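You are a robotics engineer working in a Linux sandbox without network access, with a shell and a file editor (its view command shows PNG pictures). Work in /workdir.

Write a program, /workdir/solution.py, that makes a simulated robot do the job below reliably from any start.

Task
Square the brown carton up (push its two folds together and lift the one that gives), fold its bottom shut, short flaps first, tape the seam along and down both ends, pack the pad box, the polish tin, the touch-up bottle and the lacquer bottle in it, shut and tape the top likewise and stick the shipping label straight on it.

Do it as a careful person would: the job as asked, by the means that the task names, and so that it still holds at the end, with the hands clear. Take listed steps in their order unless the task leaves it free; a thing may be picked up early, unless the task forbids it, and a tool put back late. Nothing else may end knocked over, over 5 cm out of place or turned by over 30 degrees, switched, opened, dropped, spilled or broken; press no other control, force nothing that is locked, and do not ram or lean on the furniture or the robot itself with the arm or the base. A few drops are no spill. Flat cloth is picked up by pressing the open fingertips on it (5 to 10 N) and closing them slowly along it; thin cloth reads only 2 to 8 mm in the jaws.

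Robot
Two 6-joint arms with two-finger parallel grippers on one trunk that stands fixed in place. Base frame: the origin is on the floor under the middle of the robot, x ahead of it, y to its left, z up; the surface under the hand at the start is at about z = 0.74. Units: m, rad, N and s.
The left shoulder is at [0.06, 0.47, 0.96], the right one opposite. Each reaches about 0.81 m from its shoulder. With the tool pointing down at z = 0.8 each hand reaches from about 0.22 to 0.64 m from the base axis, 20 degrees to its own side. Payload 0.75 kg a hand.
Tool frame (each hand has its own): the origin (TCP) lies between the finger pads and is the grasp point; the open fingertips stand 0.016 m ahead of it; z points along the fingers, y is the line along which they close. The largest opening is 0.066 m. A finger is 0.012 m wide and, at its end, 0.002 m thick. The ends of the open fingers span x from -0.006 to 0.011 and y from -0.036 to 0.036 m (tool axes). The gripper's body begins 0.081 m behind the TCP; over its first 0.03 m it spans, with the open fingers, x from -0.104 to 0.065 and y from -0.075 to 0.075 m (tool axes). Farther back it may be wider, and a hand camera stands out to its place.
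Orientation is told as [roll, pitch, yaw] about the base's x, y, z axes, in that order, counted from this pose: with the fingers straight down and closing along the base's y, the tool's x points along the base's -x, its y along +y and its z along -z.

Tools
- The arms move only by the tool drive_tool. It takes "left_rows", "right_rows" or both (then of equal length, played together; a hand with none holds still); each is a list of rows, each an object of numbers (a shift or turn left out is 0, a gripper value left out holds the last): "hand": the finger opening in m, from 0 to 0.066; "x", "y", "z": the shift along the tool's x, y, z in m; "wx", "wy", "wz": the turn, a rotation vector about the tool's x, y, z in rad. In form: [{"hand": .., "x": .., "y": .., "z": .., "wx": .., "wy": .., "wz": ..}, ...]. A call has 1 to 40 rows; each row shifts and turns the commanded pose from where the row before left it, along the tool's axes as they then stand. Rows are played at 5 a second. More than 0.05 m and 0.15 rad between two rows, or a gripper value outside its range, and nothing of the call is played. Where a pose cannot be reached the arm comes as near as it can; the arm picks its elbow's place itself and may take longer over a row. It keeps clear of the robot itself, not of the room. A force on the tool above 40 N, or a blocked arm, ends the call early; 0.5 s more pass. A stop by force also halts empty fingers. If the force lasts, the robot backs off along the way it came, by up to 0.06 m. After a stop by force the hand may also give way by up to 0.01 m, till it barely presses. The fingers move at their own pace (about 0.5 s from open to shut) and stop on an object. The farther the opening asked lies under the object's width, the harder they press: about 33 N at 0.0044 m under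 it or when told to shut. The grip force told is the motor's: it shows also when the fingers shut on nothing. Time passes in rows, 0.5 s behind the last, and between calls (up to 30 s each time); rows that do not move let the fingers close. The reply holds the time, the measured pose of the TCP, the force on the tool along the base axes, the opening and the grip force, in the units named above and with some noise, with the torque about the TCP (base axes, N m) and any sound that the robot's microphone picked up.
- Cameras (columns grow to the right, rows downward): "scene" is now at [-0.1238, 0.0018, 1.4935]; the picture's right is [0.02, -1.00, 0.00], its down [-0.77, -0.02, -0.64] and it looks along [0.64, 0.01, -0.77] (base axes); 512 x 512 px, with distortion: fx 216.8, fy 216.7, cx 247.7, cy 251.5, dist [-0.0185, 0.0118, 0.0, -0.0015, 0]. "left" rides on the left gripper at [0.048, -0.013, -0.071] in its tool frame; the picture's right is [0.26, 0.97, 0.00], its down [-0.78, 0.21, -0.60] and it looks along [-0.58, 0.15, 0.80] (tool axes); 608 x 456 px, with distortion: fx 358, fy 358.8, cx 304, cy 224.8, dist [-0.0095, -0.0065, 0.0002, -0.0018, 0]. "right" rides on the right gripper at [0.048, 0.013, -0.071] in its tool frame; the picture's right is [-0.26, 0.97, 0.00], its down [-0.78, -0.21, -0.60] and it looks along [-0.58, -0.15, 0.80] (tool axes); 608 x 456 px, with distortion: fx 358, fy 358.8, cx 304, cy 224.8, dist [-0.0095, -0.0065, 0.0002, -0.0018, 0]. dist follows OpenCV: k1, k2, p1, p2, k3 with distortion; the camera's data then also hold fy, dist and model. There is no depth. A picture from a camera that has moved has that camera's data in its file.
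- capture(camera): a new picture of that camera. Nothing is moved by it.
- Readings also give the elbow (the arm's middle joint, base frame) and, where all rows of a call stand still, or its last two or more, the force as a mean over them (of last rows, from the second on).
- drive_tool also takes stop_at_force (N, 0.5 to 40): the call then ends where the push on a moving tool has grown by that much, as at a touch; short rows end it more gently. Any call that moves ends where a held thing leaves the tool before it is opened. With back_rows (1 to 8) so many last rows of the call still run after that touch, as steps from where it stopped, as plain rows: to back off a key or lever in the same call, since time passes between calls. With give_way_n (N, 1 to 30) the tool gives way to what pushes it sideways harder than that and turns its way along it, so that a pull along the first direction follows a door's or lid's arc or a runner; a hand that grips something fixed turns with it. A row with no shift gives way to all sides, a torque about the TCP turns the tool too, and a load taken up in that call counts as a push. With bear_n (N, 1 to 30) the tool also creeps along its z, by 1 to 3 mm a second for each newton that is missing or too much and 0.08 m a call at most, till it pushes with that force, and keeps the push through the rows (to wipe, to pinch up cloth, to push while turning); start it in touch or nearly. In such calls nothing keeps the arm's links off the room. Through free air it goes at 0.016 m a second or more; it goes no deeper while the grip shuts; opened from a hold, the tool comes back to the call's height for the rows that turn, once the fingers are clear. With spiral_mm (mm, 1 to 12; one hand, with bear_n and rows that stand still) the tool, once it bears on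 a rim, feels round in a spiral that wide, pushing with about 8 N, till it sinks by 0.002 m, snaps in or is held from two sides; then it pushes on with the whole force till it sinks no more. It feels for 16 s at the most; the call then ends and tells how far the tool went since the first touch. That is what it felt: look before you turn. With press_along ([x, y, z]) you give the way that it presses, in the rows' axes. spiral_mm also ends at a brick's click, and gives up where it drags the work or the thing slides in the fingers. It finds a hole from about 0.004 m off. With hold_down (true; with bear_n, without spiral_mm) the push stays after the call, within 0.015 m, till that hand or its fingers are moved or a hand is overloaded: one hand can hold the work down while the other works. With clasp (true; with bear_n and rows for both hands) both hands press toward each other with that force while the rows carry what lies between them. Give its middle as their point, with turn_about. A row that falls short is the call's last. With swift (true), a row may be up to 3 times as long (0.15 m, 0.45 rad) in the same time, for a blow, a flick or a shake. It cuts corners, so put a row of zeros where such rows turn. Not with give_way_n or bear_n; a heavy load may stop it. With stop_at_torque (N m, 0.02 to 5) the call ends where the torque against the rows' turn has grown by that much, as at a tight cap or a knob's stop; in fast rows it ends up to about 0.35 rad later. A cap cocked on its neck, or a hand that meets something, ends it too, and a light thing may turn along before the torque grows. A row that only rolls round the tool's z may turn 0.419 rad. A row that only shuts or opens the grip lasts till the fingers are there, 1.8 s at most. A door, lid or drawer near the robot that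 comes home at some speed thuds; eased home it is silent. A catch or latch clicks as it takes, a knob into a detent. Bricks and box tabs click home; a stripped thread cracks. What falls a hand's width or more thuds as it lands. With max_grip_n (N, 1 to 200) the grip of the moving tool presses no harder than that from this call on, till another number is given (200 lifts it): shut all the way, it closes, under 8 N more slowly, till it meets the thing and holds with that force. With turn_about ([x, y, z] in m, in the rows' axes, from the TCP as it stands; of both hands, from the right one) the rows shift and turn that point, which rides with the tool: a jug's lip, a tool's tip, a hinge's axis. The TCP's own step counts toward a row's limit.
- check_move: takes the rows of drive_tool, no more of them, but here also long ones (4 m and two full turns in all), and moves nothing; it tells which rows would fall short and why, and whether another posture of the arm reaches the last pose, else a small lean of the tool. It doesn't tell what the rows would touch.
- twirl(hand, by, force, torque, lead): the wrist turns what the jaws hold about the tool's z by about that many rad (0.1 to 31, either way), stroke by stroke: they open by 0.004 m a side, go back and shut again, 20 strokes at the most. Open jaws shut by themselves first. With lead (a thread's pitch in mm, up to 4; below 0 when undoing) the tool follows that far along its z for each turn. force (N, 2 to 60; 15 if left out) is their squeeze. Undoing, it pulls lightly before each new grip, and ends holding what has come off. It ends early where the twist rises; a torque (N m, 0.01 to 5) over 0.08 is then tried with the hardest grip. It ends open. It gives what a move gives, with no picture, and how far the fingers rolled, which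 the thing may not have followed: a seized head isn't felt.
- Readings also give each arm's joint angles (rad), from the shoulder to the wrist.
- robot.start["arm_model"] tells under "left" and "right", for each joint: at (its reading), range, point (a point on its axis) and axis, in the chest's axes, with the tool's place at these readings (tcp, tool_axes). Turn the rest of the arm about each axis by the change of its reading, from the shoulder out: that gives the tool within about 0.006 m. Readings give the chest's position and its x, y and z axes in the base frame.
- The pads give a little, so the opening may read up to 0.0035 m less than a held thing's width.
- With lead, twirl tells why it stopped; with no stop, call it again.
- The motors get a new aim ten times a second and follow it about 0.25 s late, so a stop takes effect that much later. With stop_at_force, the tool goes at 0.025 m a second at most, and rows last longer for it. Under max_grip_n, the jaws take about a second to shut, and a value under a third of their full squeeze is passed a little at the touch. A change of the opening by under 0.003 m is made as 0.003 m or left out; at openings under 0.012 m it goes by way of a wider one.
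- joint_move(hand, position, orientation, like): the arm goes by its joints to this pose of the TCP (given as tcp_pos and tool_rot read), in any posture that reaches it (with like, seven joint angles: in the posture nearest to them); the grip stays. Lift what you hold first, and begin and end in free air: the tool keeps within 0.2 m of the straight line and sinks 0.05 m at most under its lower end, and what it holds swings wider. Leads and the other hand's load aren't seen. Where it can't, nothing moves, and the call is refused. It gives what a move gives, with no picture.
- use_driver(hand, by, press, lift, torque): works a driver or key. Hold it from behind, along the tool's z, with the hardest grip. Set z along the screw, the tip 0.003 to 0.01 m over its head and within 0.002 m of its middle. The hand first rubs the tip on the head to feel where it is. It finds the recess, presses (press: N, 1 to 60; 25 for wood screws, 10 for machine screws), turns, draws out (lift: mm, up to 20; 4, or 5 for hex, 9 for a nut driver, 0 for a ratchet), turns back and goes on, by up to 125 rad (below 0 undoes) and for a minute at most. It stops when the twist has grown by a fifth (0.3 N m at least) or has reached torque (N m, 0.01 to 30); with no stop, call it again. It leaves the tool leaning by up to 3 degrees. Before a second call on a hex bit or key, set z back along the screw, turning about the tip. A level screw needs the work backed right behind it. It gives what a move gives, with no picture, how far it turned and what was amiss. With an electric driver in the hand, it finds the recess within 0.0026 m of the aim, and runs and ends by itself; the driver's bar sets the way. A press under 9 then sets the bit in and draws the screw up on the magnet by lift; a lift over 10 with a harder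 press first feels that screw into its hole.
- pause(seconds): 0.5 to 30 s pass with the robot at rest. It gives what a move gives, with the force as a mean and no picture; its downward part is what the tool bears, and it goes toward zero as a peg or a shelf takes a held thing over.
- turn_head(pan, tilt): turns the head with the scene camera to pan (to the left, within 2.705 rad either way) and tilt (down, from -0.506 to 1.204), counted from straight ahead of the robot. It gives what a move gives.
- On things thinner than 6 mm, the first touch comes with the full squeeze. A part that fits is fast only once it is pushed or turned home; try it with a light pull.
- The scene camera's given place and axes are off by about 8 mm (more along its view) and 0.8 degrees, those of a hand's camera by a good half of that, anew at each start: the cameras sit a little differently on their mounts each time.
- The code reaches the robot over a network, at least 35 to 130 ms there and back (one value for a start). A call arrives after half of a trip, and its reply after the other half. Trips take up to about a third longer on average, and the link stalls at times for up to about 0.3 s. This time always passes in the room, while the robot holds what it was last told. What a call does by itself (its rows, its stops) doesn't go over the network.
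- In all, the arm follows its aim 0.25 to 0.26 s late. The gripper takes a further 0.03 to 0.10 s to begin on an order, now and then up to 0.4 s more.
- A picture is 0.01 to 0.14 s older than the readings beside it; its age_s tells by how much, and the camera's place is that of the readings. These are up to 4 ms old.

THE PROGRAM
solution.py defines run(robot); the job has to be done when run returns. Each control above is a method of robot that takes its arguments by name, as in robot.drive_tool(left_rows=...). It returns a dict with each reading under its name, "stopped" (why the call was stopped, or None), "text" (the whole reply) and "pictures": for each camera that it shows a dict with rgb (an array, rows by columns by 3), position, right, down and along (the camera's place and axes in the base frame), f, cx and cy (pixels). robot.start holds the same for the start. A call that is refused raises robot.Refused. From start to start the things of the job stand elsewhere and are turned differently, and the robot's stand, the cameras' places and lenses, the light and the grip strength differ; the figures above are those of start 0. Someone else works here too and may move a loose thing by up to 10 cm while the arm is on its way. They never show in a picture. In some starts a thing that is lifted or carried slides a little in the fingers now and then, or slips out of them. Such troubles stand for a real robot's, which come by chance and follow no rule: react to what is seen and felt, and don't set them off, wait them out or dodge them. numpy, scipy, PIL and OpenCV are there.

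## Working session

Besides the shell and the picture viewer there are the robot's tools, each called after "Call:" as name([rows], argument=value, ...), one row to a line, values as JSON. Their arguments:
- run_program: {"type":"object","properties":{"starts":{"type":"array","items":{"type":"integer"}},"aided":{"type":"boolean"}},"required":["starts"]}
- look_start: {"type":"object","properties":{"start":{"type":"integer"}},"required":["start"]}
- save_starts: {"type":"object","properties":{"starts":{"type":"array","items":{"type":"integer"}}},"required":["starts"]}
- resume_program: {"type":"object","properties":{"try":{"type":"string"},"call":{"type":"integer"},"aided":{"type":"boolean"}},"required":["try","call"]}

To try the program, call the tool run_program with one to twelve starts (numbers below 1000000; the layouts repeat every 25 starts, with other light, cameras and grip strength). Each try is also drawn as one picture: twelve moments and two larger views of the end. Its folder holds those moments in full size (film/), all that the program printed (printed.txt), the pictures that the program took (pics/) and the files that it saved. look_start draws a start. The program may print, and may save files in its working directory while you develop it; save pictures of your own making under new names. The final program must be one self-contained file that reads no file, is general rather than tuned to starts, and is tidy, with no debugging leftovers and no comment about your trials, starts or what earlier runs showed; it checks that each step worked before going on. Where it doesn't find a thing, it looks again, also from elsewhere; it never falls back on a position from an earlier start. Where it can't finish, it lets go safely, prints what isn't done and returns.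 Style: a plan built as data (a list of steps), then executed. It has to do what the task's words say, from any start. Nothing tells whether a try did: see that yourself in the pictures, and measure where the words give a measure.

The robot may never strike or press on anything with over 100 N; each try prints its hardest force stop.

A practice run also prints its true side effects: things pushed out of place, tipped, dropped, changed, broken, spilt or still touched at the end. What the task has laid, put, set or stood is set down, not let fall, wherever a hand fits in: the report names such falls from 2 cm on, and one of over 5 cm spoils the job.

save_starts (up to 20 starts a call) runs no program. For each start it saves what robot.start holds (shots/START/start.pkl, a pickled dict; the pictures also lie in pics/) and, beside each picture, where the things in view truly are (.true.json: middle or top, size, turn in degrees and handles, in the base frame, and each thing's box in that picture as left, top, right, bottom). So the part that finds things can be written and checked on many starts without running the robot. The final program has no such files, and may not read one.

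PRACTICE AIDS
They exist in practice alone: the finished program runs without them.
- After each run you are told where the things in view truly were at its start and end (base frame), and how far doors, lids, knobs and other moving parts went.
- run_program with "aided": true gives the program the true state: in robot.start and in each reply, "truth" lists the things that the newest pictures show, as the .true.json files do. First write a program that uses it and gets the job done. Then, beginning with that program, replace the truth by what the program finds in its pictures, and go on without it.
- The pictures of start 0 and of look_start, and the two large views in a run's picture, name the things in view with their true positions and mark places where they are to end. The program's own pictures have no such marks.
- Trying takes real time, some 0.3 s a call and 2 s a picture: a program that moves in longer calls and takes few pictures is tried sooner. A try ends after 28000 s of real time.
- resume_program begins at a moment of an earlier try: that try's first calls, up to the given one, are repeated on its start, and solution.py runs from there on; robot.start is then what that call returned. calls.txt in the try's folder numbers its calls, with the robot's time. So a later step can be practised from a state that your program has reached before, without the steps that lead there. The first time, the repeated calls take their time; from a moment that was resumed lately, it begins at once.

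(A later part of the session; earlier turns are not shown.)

```bash
cd /workdir && cat src/c_see.py
```

```text
# ---------------------------------------------------------------- pictures

def ramp(values, low, high):
    return np.clip((values - low) / (high - low), 0, 1)


def camera_frame(picture):
    u, _, v = np.linalg.svd(np.c_[picture['right'], picture['down'], picture['along']])
    return Frame(vec(*picture['position']), u @ v)


def nudged(frame, change):
    """A frame turned by the first three numbers and shifted by the last three, in its own axes."""
    return frame * Frame(change[3:], turn(change[:3]))


HUES = {'card': (33, 7, 0.33), 'amber': (30, 10, 0.55), 'red': (359, 12, 0.55), 'yellow': (46, 6, 0.62),
        'teal': (196, 10, 0.42)}                    # hue, its tolerance, saturation


class View:
    """One picture, with the camera's true place and the parts of it that the robot hides."""

    def __init__(self, eyes, camera, picture):
        body = eyes.body
        self.camera = camera
        self.focus, self.centre = vec(picture['f'], picture['fy']), vec(picture['cx'], picture['cy'])
        self.distortion = vec(*picture['dist'])
        self.given = camera_frame(picture)
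        self.joints = {side: arm.read_joints(body.reply) for side, arm in body.arms.items()}
        self.openings = {side: body.opening(side) for side in SIDES}
        if camera in SIDES:
            self.mount = eyes.mounts[camera]
            self.joints[camera] = joints_near(camera, self.given * self.mount.inverse, self.joints[camera])
        self.read_colours(picture['rgb'])
        self.align(eyes.errors)

    def frame_with(self, errors):
        """The camera's place, given its mount's six errors and, on a hand, the six joints'."""
        if self.camera not in SIDES:
            return nudged(self.given, errors)
        return nudged(posture(self.camera, self.joints[self.camera] + errors[6:]).tool * self.mount, errors[:6])

    def align(self, errors):
        self.frame = self.frame_with(errors[self.camera])
        self.maps = {}
        columns, rows = np.meshgrid(*(np.arange(1.5, count, 4) for count in self.size))
        pixels = np.c_[columns.ravel(), rows.ravel()]
        deck = FIXTURES[1]
        hidden = (np.abs(deck.frame.local(self.on_level(pixels, DECK))) <= deck.half + 0.002)[:, :2].all(1)
        rays = self.rays(pixels)
        for side in SIDES:
            on_hand = hand_balls(self.openings[side])
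            balls = arm_balls(side, self.joints[side] + errors[side][6:], on_hand)
            if side == self.camera:
                balls = np.delete(balls, slice(8, len(on_hand)), axis=0)
            middles = self.frame.local(balls[:, :3])
            touch = np.sqrt(np.maximum((middles ** 2).sum(1) - (1.1 * balls[:, 3]) ** 2, 1e-6))
            hidden |= (rays @ middles.T > touch).any(1)
        self.hidden = cv2.resize(hidden.reshape(rows.shape).astype(np.uint8), self.size) > 0

    def project(self, points, frame=None):
        local = (frame or self.frame).local(points)
        flat = np.clip(local[..., :2] / np.maximum(local[..., 2:], 1e-3), -30, 30)
        x, y = flat[..., 0], flat[..., 1]
        k1, k2, p1, p2, _ = self.distortion
        r = np.minimum(x * x + y * y, 2.5)
        gain = 1 + k1 * r + k2 * r * r
        return np.stack([x * gain + 2 * p1 * x * y + p2 * (r + 2 * x * x),
                         y * gain + 2 * p2 * x * y + p1 * (r + 2 * y * y)], -1) * self.focus + self.centre

    def rays(self, pixels):
        """Unit vectors in the camera's axes."""
        lens = np.c_[np.r_[np.diag(self.focus), [(0, 0)]], np.r_[self.centre, 1]]
        flat = cv2.undistortPoints(np.reshape(pixels, (-1, 1, 2)).astype(float), lens, self.distortion)[:, 0]
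        rays = np.c_[flat, np.ones(len(flat))]
        return rays / np.linalg.norm(rays, axis=1, keepdims=True)

    def on_level(self, pixels, z):
        rays = self.rays(pixels) @ self.frame.R.T
        return self.frame.p + rays * (z - self.frame.p[2]) / np.minimum(rays[:, 2:], -1e-3)

    def scale(self, point):
        """Pixels to a metre at a point."""
        return self.focus[0] / max(self.frame.local(point)[2], 0.1)

    def read_colours(self, rgb):
        """Takes out the colour cast, going by the many grey things in view."""
        rgb = cv2.GaussianBlur(rgb.astype(np.float32), (0, 0), 0.6)
        some = rgb[::4, ::4].reshape(-1, 3)
        grey = some[(some.min(1) > 0.76 * some.max(1)) & (some.min(1) > 25) & (some.max(1) < 245)]
        rgb /= np.median(grey / grey.mean(1, keepdims=True), axis=0).astype(np.float32)
        self.hue, saturation, self.value = cv2.split(cv2.cvtColor(rgb, cv2.COLOR_RGB2HSV))
        self.saturation = saturation * self.value / (self.value + 10)
        self.size = self.hue.shape[::-1]

    def likeness(self, colour):
        """For each pixel, how like that colour it is; not a number where the robot is in the way."""
        if colour not in self.maps:
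            if colour in HUES:
                hue, tolerance, saturation = HUES[colour]
                like = ramp(self.saturation, 0.15 * saturation, saturation)
                like *= ramp(-np.abs(wrap(self.hue - hue)), -2 * tolerance, -tolerance)
            elif colour == 'dark':
                like = -np.log(self.value * (1 + 2 * ramp(self.saturation, 0.15, 0.65)) + 15)
            else:
                like = 1.5 * np.log(self.value * (1 - self.saturation) + 60)
                if colour == 'paper':
                    like = cv2.morphologyEx(like, cv2.MORPH_CLOSE, np.ones((5, 5) if self.camera in SIDES else (3, 3)))
            self.maps[colour] = np.where(self.hidden, np.nan, like).astype(np.float32)
        return self.maps[colour]

    def sample(self, colours, pixels):
        """Each row of `pixels` read in the likeness of its own colour."""
        values = np.empty(pixels.shape[:2], np.float32)
        for colour in set(colours):
            rows = colours == colour
            values[rows] = cv2.remap(self.likeness(colour), pixels[rows].astype(np.float32), None, cv2.INTER_LINEAR,
                                     borderValue=math.nan)
        return values


# A shape is a list of convex parts, of which the later ones cover the earlier.
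Part = namedtuple('Part', 'colour corners')
Fit = namedtuple('Fit', 'values support seen doubt')


def cuboid(colour, xs, ys, zs):
    return Part(colour, np.array(list(itertools.product(xs, ys, zs)), float))


def drum(colour, rings, x=0.0, y=0.0):
    """An upright round part, by the heights and radii of its rings."""
    return Part(colour, np.array([(x + r * cos(a), y + r * sin(a), z) for z, r in rings for a in range(0, 360, 15)]))


def placed(frame, shape):
    return [Part(part.colour, frame.place(part.corners)) for part in shape]


def corners_of(shape):
    return np.concatenate([part.corners for part in shape])


class Outline:
    """Points on the edges that a shape shows to a camera, each of them between two of its corners."""

    def __init__(self, view, shape, frame, spacing):
        corners = corners_of(shape)
        pixels, depths = view.project(corners, frame), frame.local(corners)[:, 2]
        hulls, samples, start = [], [np.zeros((0, 6))], 0
        for number, part in enumerate(shape):
            own = np.arange(start, start := start + len(part.corners))
            first = own[cv2.convexHull(pixels[own].astype(np.float32), returnPoints=False)[:, 0]]
            second = np.roll(first, -1)
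            runs = pixels[second] - pixels[first]
            lengths = np.linalg.norm(runs, axis=1) + 1e-6
            if depths[own].min() > 0.015:
                normals, ends = runs[:, ::-1] * (1, -1) / lengths[:, None], np.cumsum(lengths)
                marks = np.arange(spacing / 2, ends[-1], spacing)
                edge = np.searchsorted(ends, marks)
                samples.append(np.c_[first[edge], second[edge], 1 - (ends[edge] - marks) / lengths[edge],
                                     normals[edge], np.full(len(edge), number)])
                hulls.append((number, normals, (normals * pixels[first]).sum(1)))
        samples = np.concatenate(samples)
        self.ends, self.shares = samples[:, :2].astype(int), samples[:, 2:3]
        self.normals, owners = samples[:, 3:5], samples[:, 5].astype(int)
        self.colours = np.array([part.colour for part in shape])[owners]
        outside = view.project(self.points(corners), frame) + self.normals
        shown = (np.abs(outside - view.centre) < view.size).all(1)
        for number, normals, reaches in hulls:
            covers = (owners < number) | ((owners > number) & (self.colours == shape[number].colour))
            shown &= ~(covers & (outside @ normals.T < reaches).all(1))
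        self.keep(shown)

    def keep(self, chosen):
        self.ends, self.shares = self.ends[chosen], self.shares[chosen]
        self.normals, self.colours = self.normals[chosen], self.colours[chosen]

    def points(self, corners):
        return corners[self.ends[:, 0]] * (1 - self.shares) + corners[self.ends[:, 1]] * self.shares

    def match(self, view, pixels, radius):
        """Seeks the picture's edge across each point, keeps the points that have one and returns how many were in sight."""
        steps = np.arange(-math.ceil(radius) - 3, math.ceil(radius) + 3.1, 0.5)
        profiles = view.sample(self.colours, pixels[:, None] + steps[:, None] * self.normals[:, None])
        taps = np.arange(-2.5, 2.6, 0.5)
        taps *= np.exp(-taps ** 2 / 2)
        falls = np.lib.stride_tricks.sliding_window_view(profiles, len(taps), axis=1) @ (-2 * taps / np.abs(taps).sum())
        steps, middle = steps[5:-5], falls[:, 1:-1]
        in_sight = np.isfinite(falls[:, len(steps) // 2])
        peaks = (middle >= falls[:, :-2]) & (middle > falls[:, 2:]) & (middle > 0.12)
        merits = np.where(peaks, np.minimum(middle, 0.6) * (1 - 0.5 * np.abs(steps[1:-1]) / (radius + 1)), 0)
        best, rows = merits.argmax(1) + 1, np.arange(len(falls))
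        before, at, after = (falls[rows, best + i] for i in (-1, 0, 1))
        found = in_sight & (merits.max(1, initial=0) > 0)
        offsets = steps[best] + 0.25 * (after - before) / np.maximum(2 * at - before - after, 1e-6)
        self.targets = ((pixels * self.normals).sum(1) + offsets)[found]
        self.keep(found)
        return in_sight.sum()

    def errors(self, view, corners, frame):
        return (view.project(self.points(corners), frame) * self.normals).sum(1) - self.targets


def fit(views, model, guess, spread, radii, start=None):
    """The numbers for which `model`, giving a shape and the cameras' places, agrees best with the views.

    They are taken to lie about `spread` from `guess`; edges are sought within each of the `radii` in turn.
    """
    guess, spread = vec(*guess), vec(*spread)
    values = guess if start is None else start
    for radius in radii:
        shape, frames = model(values)
        corners, matches, seen = corners_of(shape), [], 0
        for number, (view, frame) in enumerate(zip(views, frames)):
            outline = Outline(view, shape, frame, 5 if view.camera in SIDES else 2.5)
            reach = max(radius * view.scale(corners.mean(0)), 2)
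            seen += outline.match(view, view.project(outline.points(corners), frame), reach)
            matches.append((number, outline, max(reach / 5, 0.7)))

        def misfit(trial):
            trial_shape, trial_frames = model(trial)
            trial_corners = corners_of(trial_shape)
            errors = np.concatenate([outline.errors(views[number], trial_corners, trial_frames[number]) / tolerance
                                     for number, outline, tolerance in matches])
            return np.r_[np.sign(errors) * np.sqrt(np.log1p(errors ** 2)), 2 * (trial - guess) / spread]

        result = least_squares(misfit, values, x_scale=spread, max_nfev=6, ftol=1e-3)
        values = result.x
    agreeing = (np.abs(result.fun[:-len(guess)]) < 1.3).sum()
    return Fit(values, agreeing / max(seen, 1), seen, 2 * np.sqrt(np.diag(np.linalg.inv(result.jac.T @ result.jac))))


def seek(views, shape, around, radius, step, turns=(0,)):
    """The place near `around`, turned by one of `turns`, where a shape's outline stands out best; with its score."""
    marks = np.arange(-(radius // step), radius // step + 1) * step
    shifts = np.array([(x, y, 0) for x in marks for y in marks])
    size = np.ptp(corners_of(shape), axis=0).max()
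    best = -math.inf, around
    for angle in turns:
        frame = around * level(0, 0, 0, angle)
        parts, total, seen, wanted = placed(frame, shape), np.zeros(len(shifts)), 0, 1
        for view in views:
            scale = view.scale(frame.p)
            outline = Outline(view, parts, view.frame, max(size * scale / 20, 1.5))
            pixels = view.project(outline.points(corners_of(parts))[:, None] + shifts)
            across = outline.normals[:, None] * max(0.8 * step * scale, 1.2)
            contrast = view.sample(outline.colours, pixels - across) - view.sample(outline.colours, pixels + across)
            total += np.nansum(np.tanh(contrast / 0.25), axis=0)
            seen, wanted = seen + np.isfinite(contrast).sum(0), max(wanted, len(contrast))
        scores = total / (0.5 * wanted + 0.75 * seen)
        if scores.max() > best[0]:
            best = scores.max(), Frame(frame.p + shifts[scores.argmax()], frame.R)
    return best


def blobs(view, colour, size, z):
    """Where, on a level, the view shows patches of this colour and size; the plainest first."""
    like = view.likeness(colour)
    like = np.where(np.isnan(like), np.nanmedian(like), like)
    width = 0.3 * size * view.scale(view.on_level(view.centre, z)[0])
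    patches = cv2.GaussianBlur(like, (0, 0), width) - cv2.GaussianBlur(like, (0, 0), 2.5 * width)
    rows, columns = np.nonzero((patches == cv2.dilate(patches, np.ones((5, 5)))) & (patches > 0.02))
    order = np.argsort(-patches[rows, columns])
    return view.on_level(np.c_[columns, rows][order], z) if len(order) else np.zeros((0, 3))


class Eyes:
    """The three cameras, and where to hold the hands so that theirs see a thing."""

    def __init__(self, body):
        self.body = body
        self.errors = {'scene': np.zeros(6), 'left': np.zeros(12), 'right': np.zeros(12)}
        self.mounts = {side: arm.read_tool(body.reply).inverse * camera_frame(body.reply['pictures'][side])
                       for side, arm in body.arms.items()}

    def snap(self, camera):
        return View(self, camera, self.body.robot.capture(camera=camera)['pictures'][camera])

    def calibrate(self, views, shape, frame):
        """Finds the errors of the joints and the cameras' mounts from views of a known shape near `frame`."""
        def errors_in(values):
            return {'scene': values[3:9], 'left': values[9:21], 'right': values[21:]}

        def model(values):
            errors = errors_in(values)
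            return (placed(frame * level(*values[:2], 0, values[2]), shape),
                    [view.frame_with(errors[view.camera]) for view in views])

        values = np.r_[ZERO, self.errors['scene'], self.errors['left'], self.errors['right']]
        on_hand = [0.008] * 3 + [0.005] * 3 + [0.015, 0.008, 0.015, 0.04, 0.04, 0.04]
        spread = [0.015, 0.015, 3] + [0.012] * 3 + [0.008] * 3 + on_hand * 2
        for radii in ((0.045, 0.03, 0.015, 0.007), (0.007, 0.003, 0.002)):
            result = fit(views, model, values * 0, spread, radii, start=values)
            values = result.values
            for view in views:
                view.align(errors_in(values))
        self.errors = errors_in(values)
        for side, arm in self.body.arms.items():
            arm.q, arm.offset = arm.q - arm.offset + self.errors[side][6:], self.errors[side][6:]
        return frame * level(*values[:2], 0, values[2]), result.support

    def stance(self, side, target, direction, distance):
        """Joint angles from which the camera sees `target` past the fingertips, with a chance roll; or None."""
        body, mount = self.body, self.mounts[side]
        sight = Frame(mount.p, axes_from(mount.R[:, 2] + 0.4 * UP, mount.R[:, 0]))
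        tool = Frame(target - unit(direction) * distance, axes_from(direction, body.random.normal(size=3))) * sight.inverse
        q, least = best_start(side, [tool])
        usable = least > 0.12 and abs(q[3]) < 1.7 and abs(q[4]) > 0.2 and body.room(side, q, WIDE).min() > 0.035
        return q if usable else None

    def go(self, stances):
        self.body.travel({side: [Way(*posture(side, q).tool, None if self.body.arms[side].load.balls.size else WIDE)]
                          for side, q in stances.items()})

    def near_stance(self, side, target, direction, distance):
        """A stance that looks about that way, and is not far to go to."""
        arm, found = self.body.arms[side], []
        for spread in np.linspace(0.01, 0.5, 1200):
            q = self.stance(side, target, unit(direction) + self.body.random.normal(0, spread, 3),
                            distance * (1 + self.body.random.uniform(0, 1.5 * spread)))
            if q is not None:
                found.append((np.abs(q - arm.q).max() + abs(q[5]) + 8 * spread, q))
            if len(found) == 12:
                break
        require(found, f'the {side} camera cannot be brought to bear')
        return min(found, key=lambda option: option[0])[1]

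    def peer(self, side, target, direction, distance):
        self.go({side: self.near_stance(side, target, direction, distance)})
        return self.snap(side)

    def circle(self, side, target, count):
        """Pictures of one place from postures that differ as much as they can."""
        random = self.body.random
        options = [q for _ in range(2500) if (q := self.stance(
            side, target, heading(random.uniform(0, 360)) * random.uniform(0, 1) - UP, random.uniform(0.26, 0.38)))
            is not None and q[4] > 0 and abs(q[5]) < 2.4]
        require(len(options) > count, f'the {side} camera cannot be brought to bear')
        options, chosen = np.array(options), [self.body.arms[side].q]
        for _ in range(count):
            apart = np.linalg.norm((options[:, None] - chosen) * (2, 2, 2, 1, 1.5, 0.6), axis=2).min(1)
            chosen.append(options[apart.argmax()])
        views, q, chosen = [], chosen[0], chosen[1:]
        while chosen:
            q = chosen.pop(int(np.abs(np.array(chosen) - q).max(1).argmin()))
            self.go({side: q})
            views.append(self.snap(side))
        return views
```

```bash
cd /workdir && cat src/c_things.py src/d_flat.py
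```

```text
# ---------------------------------------------------------------- what the things look like

LENGTH, WIDTH, HEIGHT, FLAP, CARD = 0.2, 0.14, 0.101, 0.07, 0.003
LABEL_LENGTH, LABEL_WIDTH, LABEL_HEIGHT = 0.09, 0.076, 0.815


def carton_shape(opened, upper=(0, 0, 0, 0), lower=0):
    """The carton about the middle of its upper rim, with x along its long walls.

    Its corners stand at the angle `opened`. The upper flaps, from the one at +x round to the one at -y, are folded in
    by the angles `upper`, and all lower flaps by `lower`.
    """
    long_wall, end_wall = vec(LENGTH, 0, 0), heading(opened) * WIDTH
    corners = [(x * long_wall + y * end_wall) / 2 for x, y in ((1, -1), (1, 1), (-1, 1), (-1, -1), (1, -1))]
    shape = []
    for first, second, angle, drop in zip(corners, corners[1:], upper, (CARD, 0, CARD, 0)):
        along, width = unit(second - first), norm(second - first)
        wall = Frame(first, np.c_[along, np.cross(UP, along), UP])
        shape += placed(wall, [cuboid('card', (-0.001, width + 0.001), (-CARD, 0), (drop - HEIGHT, -drop))])
        for z, tilt, reach in ((-drop, -angle, 0.0715), (drop - HEIGHT, lower, -0.0715)):
            hinge = wall * Frame(UP * z, turn_about((1, 0, 0), tilt))
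            shape += placed(hinge, [cuboid('card', (0.0025, width - 0.0025), (-CARD, 0), (0, reach))])
    return shape


def lying_shape(opened):
    """The carton on its side, about the middle of the wall that it lies on; y points to the left fold."""
    middle = vec(0, -WIDTH / 2 * cos(opened), CARD + WIDTH / 2 * sin(opened))
    return placed(Frame(middle - vec(HEIGHT / 2, 0, 0), np.array([[0, 0, -1], [-1, 0, 0], [0, 1, 0]])), carton_shape(opened))


def bottle_shape(colour):
    return [drum('dark', ((0.0105, 0.0148), (0.0315, 0.0148))),
            drum(colour, ((0.0315, 0.0148), (0.05, 0.0148), (0.057, 0.0112))),
            drum('dark', ((0.057, 0.0108), (0.073, 0.0108)))]


def gun_shape():
    """About the roller, with x away from the handle, y toward the roll and z up as the gun lies."""
    handle = [(x, 0.0316 + y, z) for x in (-0.2945, -0.165) for wide, high in ((0.011, 0.0118), (0.0073, 0.0155))
              for y in (-wide, wide) for z in (-high, high)]
    return [Part('red', np.array(handle)), drum('amber', ((-0.024, 0.0546), (0.024, 0.0546)), *ROLL[:2]),
            drum('red', ((0.0235, 0.0378),), *ROLL[:2])]


def label_shape():
    """About its middle, with x along its length, from the end that stands over the feeder's edge."""
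    return [cuboid('paper', (-LABEL_LENGTH / 2, LABEL_LENGTH / 2), (-LABEL_WIDTH / 2, LABEL_WIDTH / 2), (0,))]


# A thing shows as a patch of `colour` and `size` at `spot`. Its frame lies at the height `z`, turned by one of `turns`,
# and it takes up `spans`. A good's frame lies in the middle of its underside.
Thing = namedtuple('Thing', 'name shape colour spot size z turns spans')


def upright(name, shape, colour, length, width, height):
    return Thing(name, shape, colour, UP * 0.6 * height, (length + width) / 2, TABLE, range(0, 180, 10 if length > width else 180),
                 [((-length / 2, length / 2), (-width / 2, width / 2), (0, height))])


def is_round(thing):
    return len(thing.turns) == 1


ROLL = vec(-0.1047, 0.0597, 0.024)
SLITS = [cuboid('dark', (way * 0.056, way * 0.114), (-0.0427, -0.0373), (0.0113,)) for way in (-1, 1)]
PEEL_BAR = [cuboid('paper', (-0.021, -0.014), (-0.05, 0.05), (0,))]
FLAT = Thing('carton', lying_shape(2) + SLITS, 'card', vec(0, -0.07, 0.01), 0.25, TABLE, range(-60, 61, 5), None)
GUN = Thing('tape gun', gun_shape(), 'red', ROLL, 0.07, TABLE + 0.029, range(-60, 61, 5),
            [((-0.185, 0.013), (-0.013, 0.114), (-0.029, 0.029)), ((-0.296, -0.16), (0.02, 0.043), (-0.029, 0.016))])
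LABEL = Thing('label', label_shape() + PEEL_BAR, 'paper', ZERO, 0.08, LABEL_HEIGHT, range(-70, 71, 7),
              [((-0.021, 0.1), (-0.062, 0.062), (TABLE - LABEL_HEIGHT, 0)), ((-0.045, 0), (-0.038, 0.038), (-0.003, 0))])
PAD_BOX = upright('pad box', [cuboid('yellow', (-0.035, 0.035), (-0.021, 0.021), (0, 0.028))], 'yellow', 0.07, 0.042, 0.028)
TIN = upright('polish tin', [drum('teal', ((0, 0.0258), (0.0255, 0.0258)))], 'teal', 0.052, 0.052, 0.026)
TOUCH_UP = upright('touch-up bottle', bottle_shape('red'), 'red', 0.03, 0.03, 0.074)
LACQUER = upright('lacquer bottle', bottle_shape('white'), 'white', 0.03, 0.03, 0.074)
GOODS = (PAD_BOX, TIN, TOUCH_UP, LACQUER)


# ---------------------------------------------------------------- finding things

class Job:
    """The robot, and what it knows of the things on the table."""

    def __init__(self, robot):
        self.body = Body(robot)
        self.eyes = Eyes(self.body)
        self.places = {}                # name: frame, for the loose things whose place is known
        self.held = {}                  # side: the thing in that hand, and the tool in the thing's frame
        self.carton = None              # the carton's frame
        self.opened = 2                 # the angle of its corners
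        self.flaps = vec(0, 0, 0, 0)    # how far its upper flaps are folded in
        self.lower = 0                  # and its lower ones

    def note(self, thing, frame):
        self.places[thing.name] = frame
        self.body.things[thing.name] = [block(frame, *span) for span in thing.spans]

    def note_backdrop(self, x):
        """Nothing is known of what stands beyond the things of the job, so the arms keep out of there."""
        self.body.things['backdrop'] = [block(Frame(vec(x, 0, TABLE), turn_about((0, 1, 0), 22)), (0, 0.3), (-1, 1), (0, 0.3))]


def hunt(job, thing, views):
    """The places where the views may show a thing, the likeliest first.

    Round things are tried all over the table, the others round the patches of their colour.
    """
    def is_free(point, margin):
        return (0.18 < point[0] < 0.8 and abs(point[1]) < 0.8
                and not (taken and gaps_to_blocks(np.r_[point, margin][None], taken).min() < 0))

    taken = [b for name, blocks in job.body.things.items() if name not in (thing.name, 'backdrop', 'unknown') for b in blocks]
    if is_round(thing):
        seeds, radius = itertools.product(np.arange(0.21, 0.8, 0.06), np.arange(-0.75, 0.76, 0.06)), 0.032
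    else:
        patches = [[p[:2] for p in blobs(view, thing.colour, thing.size, thing.z + thing.spot[2]) if is_free(p, 0)] for view in views]
        seeds, radius = [p for some in patches for p in some[:4]], 0.012 + 0.3 * thing.size
    centring = Frame(-thing.spot * (1, 1, 0), np.eye(3))
    options = [seek(views, placed(centring, thing.shape), level(*seed, thing.z, 0), radius, 0.002 + 0.03 * thing.size, thing.turns)
               for seed in seeds]
    found = []
    for score, frame in sorted(options, key=lambda option: -option[0]):
        if score > 0.2 and is_free(frame.at(0, 0, thing.spot[2]), 0.012) and all(norm(frame.p - f.p) > 0.03 for f in found):
            found.append(frame)
    return [frame * centring for frame in found]


def measure(thing, views, guess, radius, turns=(0,)):
    """A thing's place within `radius` of a guess, if the views bear it out; else None."""
    centring = Frame(-thing.spot * (1, 1, 0), np.eye(3))
    shape = placed(centring, thing.shape)
    _, near = seek(views, shape, guess * centring.inverse, radius, max(radius / 9, 0.002), turns)
    result = fit(views, lambda v: (placed(near * level(*v[:2], 0, v[2]), shape), [view.frame for view in views]),
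                 ZERO, (0.006, 0.006, 0.01 if is_round(thing) else 8), (0.006, 0.003, 0.002))
    x, y, yaw = result.values
    return near * level(x, y, 0, yaw) * centring if result.support > 0.42 and result.seen > 25 else None


def inspect(job, thing, guess):
    """Looks at a supposed place from near by and from two sides; returns the thing's place, or None."""
    spot = guess.at(*thing.spot)
    side = 'left' if spot[1] > 0 else 'right'
    outward = unit((spot - SHOULDER[side]) * (1, 1, 0))
    if abs(job.body.arms[OTHER[side]].way.p[1] - spot[1]) < 0.3:
        job.body.rest(OTHER[side])
    views = [job.eyes.peer(side, spot, yawed(angle) @ outward * 0.7 - UP, 0.2 + thing.size) for angle in (-35, 35)]
    return measure(thing, views, level(*guess.p, 0) if thing.size < 0.06 else guess, 0.025,
                   thing.turns if thing.size < 0.06 else range(-21, 22, 3))


def overviews(job):
    """Ever new pictures of the table, from the head and from both hands."""
    eyes = job.eyes
    for x, y in ((0.53, 0.14), (0.42, 0.45), (0.4, 0.1)):
        job.body.rest(*SIDES)
        views = [eyes.snap('scene')]
        eyes.go({side: eyes.near_stance(side, vec(x, -y * INWARD[side], TABLE), vec(x - 0.05, 0.3 * INWARD[side], -1), 0.45)
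                 for side in SIDES})
        yield views + [eyes.snap(side) for side in SIDES]


def guesses(job, thing):
    if thing.name in job.places:
        yield job.places.pop(thing.name)
    for views in overviews(job):
        yield from hunt(job, thing, views)[:2]


def find(job, thing):
    """Makes sure of where a thing is: first where it was last seen, then wherever something like it shows."""
    for guess in guesses(job, thing):
        frame = inspect(job, thing, guess)
        if frame:
            job.note(thing, frame)
            return frame
    raise Failure(f'the {thing.name} is not to be seen')


def confirm(job, thing, side):
    """A last look from the hand that is about to take a thing, or has just left it."""
    frame = measure(thing, [job.eyes.snap(side)], job.places[thing.name], 0.008)
    if frame is None:
        del job.places[thing.name]
        raise Failure(f'the {thing.name} is not where it was')
    job.note(thing, frame)
    return frame


def watch(job, target):
    """Pictures of the carton from the head and from both hands."""
    eyes = job.eyes
    eyes.go({side: eyes.near_stance(side, target, vec(0.35, 0.7 * INWARD[side], -1), 0.36) for side in SIDES})
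    return [eyes.snap(camera) for camera in ('scene', *SIDES)]


def look_at_carton(job, shape_for, guesses, spread):
    """Measures the carton's place and the numbers that `shape_for` takes, which it returns.

    It goes by the first of the guesses at them, and tries the others and a wider search only where that fails.
    """
    frame, guess = job.carton, guesses[0]
    for attempt in range(3):
        views = watch(job, frame.place(corners_of(shape_for(*guess)).mean(0)))
        tries = [(guess, 0.02, range(-12, 13, 4))] + [(other, 0.13, range(-48, 49, 6)) for other in guesses]
        fits = []
        for values, radius, turns in tries:
            _, near = seek(views, shape_for(*values), frame, radius, max(radius / 12, 0.004), turns)
            result = fit(views, lambda v: (placed(near * level(*v[:2], 0, v[2]), shape_for(*v[3:])), [w.frame for w in views]),
                         (0, 0, 0, *values), (0.01, 0.01, 6, *spread), (0.025, 0.015, 0.008, 0.004, 0.003))
            fits.append((result.support, near * level(*result.values[:2], 0, result.values[2]), result.values[3:]))
            if result.support > 0.7:
                break
        support, found, guess = max(fits, key=lambda option: option[0])
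        moved, frame = norm(found.p - frame.p), found
        if support > 0.5 and moved < 0.04:
            job.carton = frame
            return guess
    raise Failure('the carton is not as it should be')


def approach_carton(job, pose, *runs, sides=SIDES):
    """Brings the hands to where these runs of keys begin, and makes sure that the carton has stayed where it was."""
    job.body.approach(sides, pose, *runs)


def find_flat(job):
    for pan, tilt in ((0, 0.9), (0.5, 0.9), (-0.5, 0.9), (0, 0.6)):
        job.body.take(job.body.robot.turn_head(pan=pan, tilt=tilt))
        view = job.eyes.snap('scene')
        for guess in hunt(job, FLAT, [view])[:1]:
            return view, guess
    raise Failure('the carton is not to be seen')


def calibrate(job):
    """Finds the flat carton, and learns from it how far the arms' and the cameras' readings are off."""
    body, eyes = job.body, job.eyes
    body.things['unknown'] = [block(BASE, (0.1, 1), (-1, 1), (TABLE, TABLE + 0.08))]
    body.rest(*SIDES)
    view, guess = find_flat(job)
    job.note_backdrop(guess.p[0] + 0.34)
    views = [view]
    for side in SIDES:
        views += eyes.circle(side, guess.at(*FLAT.spot), 12)
        body.rest(side)
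    job.carton, support = eyes.calibrate(views, FLAT.shape, guess)
    require(support > 0.7, 'the pictures of the flat carton do not agree')
    note_lying(job)


def survey(job):
    """Finds all other things: roughly from afar, so that the arms keep clear of them, and then from near by."""
    views = next(overviews(job))
    for thing in (GUN, LABEL, *GOODS):
        for guess in hunt(job, thing, views)[:1]:
            job.note(thing, guess)
    job.note_backdrop(0.8)
    for thing in (LABEL, *sorted(GOODS, key=lambda g: -job.places.get(g.name, BASE).p[1])):
        job.note_backdrop(max([job.places.get(LABEL.name, job.carton).p[0] + 0.12]
                              + [job.places[g.name].p[0] + 0.045 for g in GOODS if g.name in job.places]))
        find(job, thing)
    del job.body.things['unknown']


# ---------------------------------------------------------------- the flat carton
# Its frame lies on the table under the middle of its lowest wall, with x along the folds and y toward the left fold.

SQUARING_PLACE = level(0.36, -0.04, TABLE, 0)


def note_lying(job):
    shift = WIDTH * cos(job.opened)
    job.body.things['carton'] = [block(job.carton, (-HEIGHT / 2 - FLAP, HEIGHT / 2 + FLAP),
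                                       (-LENGTH / 2 - max(shift, 0) - CARD, LENGTH / 2 - min(shift, 0) + CARD),
                                       (0, WIDTH * sin(job.opened) + 2 * CARD))]


def look_at_lying(job):
    job.opened, = look_at_carton(job, lying_shape, [[job.opened], [2], [25], [45], [70], [90]], [12])
    job.opened = job.opened if job.opened > 6 else 2
    note_lying(job)


def is_near(frame, goal, distance, angle):
    return norm((frame.p - goal.p)[:2]) < distance and abs(wrap(frame.yaw - goal.yaw)) < angle


def drag_way(side, x, y, yaw, height, push):
    """The open fingertips on top of the flat carton."""
    flat = level(x, y, TABLE, yaw)
    spot = flat.at(0, 0.04, 0.008 + height) if side == 'left' else flat.at(0, -0.17, 0.011 + height)
    return fingertips_at(spot, leaning(INWARD[side] * flat.R[:, 1], 20), TIP_FRONT, WIDE, -UP * push)


def drag_carton(job):
    """Draws the flat carton to where both hands can work on it."""
    look_at_lying(job)
    for _ in range(3):
        if is_near(job.carton, SQUARING_PLACE, 0.014, 5):
            return
        here, there = (vec(*frame.p[:2], frame.yaw) for frame in (job.carton, SQUARING_PLACE))
        there[:2] += unit((there - here)[:2]) * 0.008       # the hands lag
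        keys = [(*here, 0.05, 0), (*here, 0.01, 0), (*here, 0, 0), (*here, 0, 7),
                (*there, 0, 7), (*there, 0, 0), (*there, 0.01, 0), (*there, 0.04, 0)]
        approach_carton(job, drag_way, keys)
        job.body.sweep(SIDES, drag_way, keys)
        job.carton = SQUARING_PLACE
        note_lying(job)
        look_at_lying(job)
    require(is_near(job.carton, SQUARING_PLACE, 0.025, 8), 'the carton does not come along')


def fold_pose(flat, table_errors):
    """The left hand's open fingers along the left fold, and one finger of the right behind the other fold.

    The carton is opened by `angle`. The hands stand off by `gap` and `rise`, and push with `share` of their force.
    """
    def pose(side, angle, gap, rise, share):
        def by_angle(*values):
            return np.interp(angle, (2, 10, 20, 30, 45, 60, 80, 95, 110, 125, 135), values)

        inward, lift = INWARD[side] * flat.R[:, 1], rise + table_errors[side]
        push = share * by_angle(22, 19, 10, 7, 5.5, 4.5, 3, 1.7, 0.4, 0, 0)
        if side == 'left':
            lean = np.interp(angle, (25, 70), (20, 47))
            point = flat.at(0, LENGTH / 2 + CARD + gap, lift + 0.012 * sin(lean) - 0.001)
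            return fingertips_at(point, leaning(inward, lean), TIP_BACK, WIDE, inward * push)
        fold = flat.at(0, -LENGTH / 2 - WIDTH * cos(angle), CARD + WIDTH * sin(angle))
        outside = gap + by_angle(3, 3, 3, 3, 3, 3, 3, 3, 5, 7.6, 8.5) / 1000
        below = by_angle(-0.5, -0.5, -0.5, -0.5, 0, 2, 5.7, 5.7, 5.7, 5.7, 4.2) / 1000
        R = flat.R @ turn_about((1, 0, 0), by_angle(22, 22, 20, 18, 15, 13, 12, 12, 14, 17, 23)) @ HAND_DOWN
        down = share * by_angle(0.3, 1.3, 1.5, 1.5, 2, 3, 7, 7, 7, 5.5, 4.6)
        point = fold - inward * outside + UP * (lift - below) + R[:, 1] * 0.025
        return fingertips_at(point, R, opening=0.05, force=inward * push - UP * down)
    return pose


def feel_table(job):
    """Sets both hands' fingertips on the table beside the folds; returns how high each hand finds it."""
    body, pose = job.body, fold_pose(job.carton, dict.fromkeys(SIDES, 0.0))

    def lowered(side, height):
        return pose(side, 2, 0.015, height - (0.0075 if side == 'right' else -0.001), 0)

    approach_carton(job, pose, [(2, 0.015, 0.05, 0), (2, 0, 0, 0), (80, 0, 0, 0)])
    body.sweep(SIDES, pose, [(2, 0.015, 0.05, 0), (2, 0.015, 0.012, 0)])
    body.settle(*SIDES)
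    body.sweep(SIDES, lowered, [(0.01,), (-0.004,)], step=0.003)
    errors = {side: body.miss(side)[2] - 0.004 for side in SIDES}
    body.sweep(SIDES, lowered, [(-0.004,), (0.008,)], step=0.003)
    return errors


def open_carton(job):
    """Pushes the folds together, lifts the right one over and holds it beyond square, so that it springs back to square."""
    body, angle = job.body, job.opened
    if angle == 2:
        pose = fold_pose(job.carton, feel_table(job))
    else:
        pose = fold_pose(job.carton, dict.fromkeys(SIDES, 0.0))
        approach_carton(job, pose, [(angle, 0.02, 0.06, 0), (angle, 0, 0, 0)])
        body.sweep(SIDES, pose, [(angle, 0.02, 0.06, 0), (angle, 0.012, 0.015, 0)])
        body.settle(*SIDES)
    for gap in (0.012, 0):
        body.glide({side: pose(side, angle, gap, 0.002 * (side == 'left'), 0) for side in SIDES}, step=0.003)
    body.sweep(SIDES, pose, [(angle, 0, 0, 0), (angle, 0, 0, 0.1), (angle, 0, 0, 1)])
    for goal, step in ((10, 0.003), (30, 0.006), (82, 0.007)):
        if goal > angle:
            body.sweep(SIDES, pose, [(angle, 0, 0, 1), (goal, 0, 0, 1)], step=step)
            angle = goal
    body.sweep(['left'], pose, [(angle, 0, 0, 1), (angle, 0, 0, 0), (angle, 0.02, 0.015, 0), (angle, 0.12, 0.08, 0)], step=0.015)
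    body.sweep(['right'], pose, [(angle, 0, 0, 1), (135, 0, 0, 1)], step=0.007)
    body.wait(25)
    body.sweep(['right'], pose, [(135, 0, 0, 1), (112, 0, 0.003, 0.6), (98, 0.002, 0.012, 0), (80, 0.01, 0.025, 0),
                                 (80, 0.03, 0.06, 0)], step=0.007)
    job.opened = 90
    note_lying(job)


def square_carton(job):
    look_at_lying(job)
    if job.opened == 2 and not is_near(job.carton, SQUARING_PLACE, 0.025, 8):
        drag_carton(job)
    open_carton(job)
    look_at_lying(job)
    require(job.opened > 78, 'the carton springs back too far')


def stand_carton_up(job):
    """Rolls the squared carton onto its top flaps."""
    look_at_lying(job)
    start = job.carton * level(0, -WIDTH / 2 * cos(job.opened), 0, 90)
    x, y, _ = SQUARING_PLACE.p
    roll_box(job, (*start.p[:2], 0.84, start.yaw, 10), (x + 0.027, y, 0.86, 90, 100), 0.93)
    job.carton = level(x + 0.004, y, TABLE + HEIGHT + FLAP + 0.0005, 90)
    note_standing(job)
    look_at_standing(job)
```

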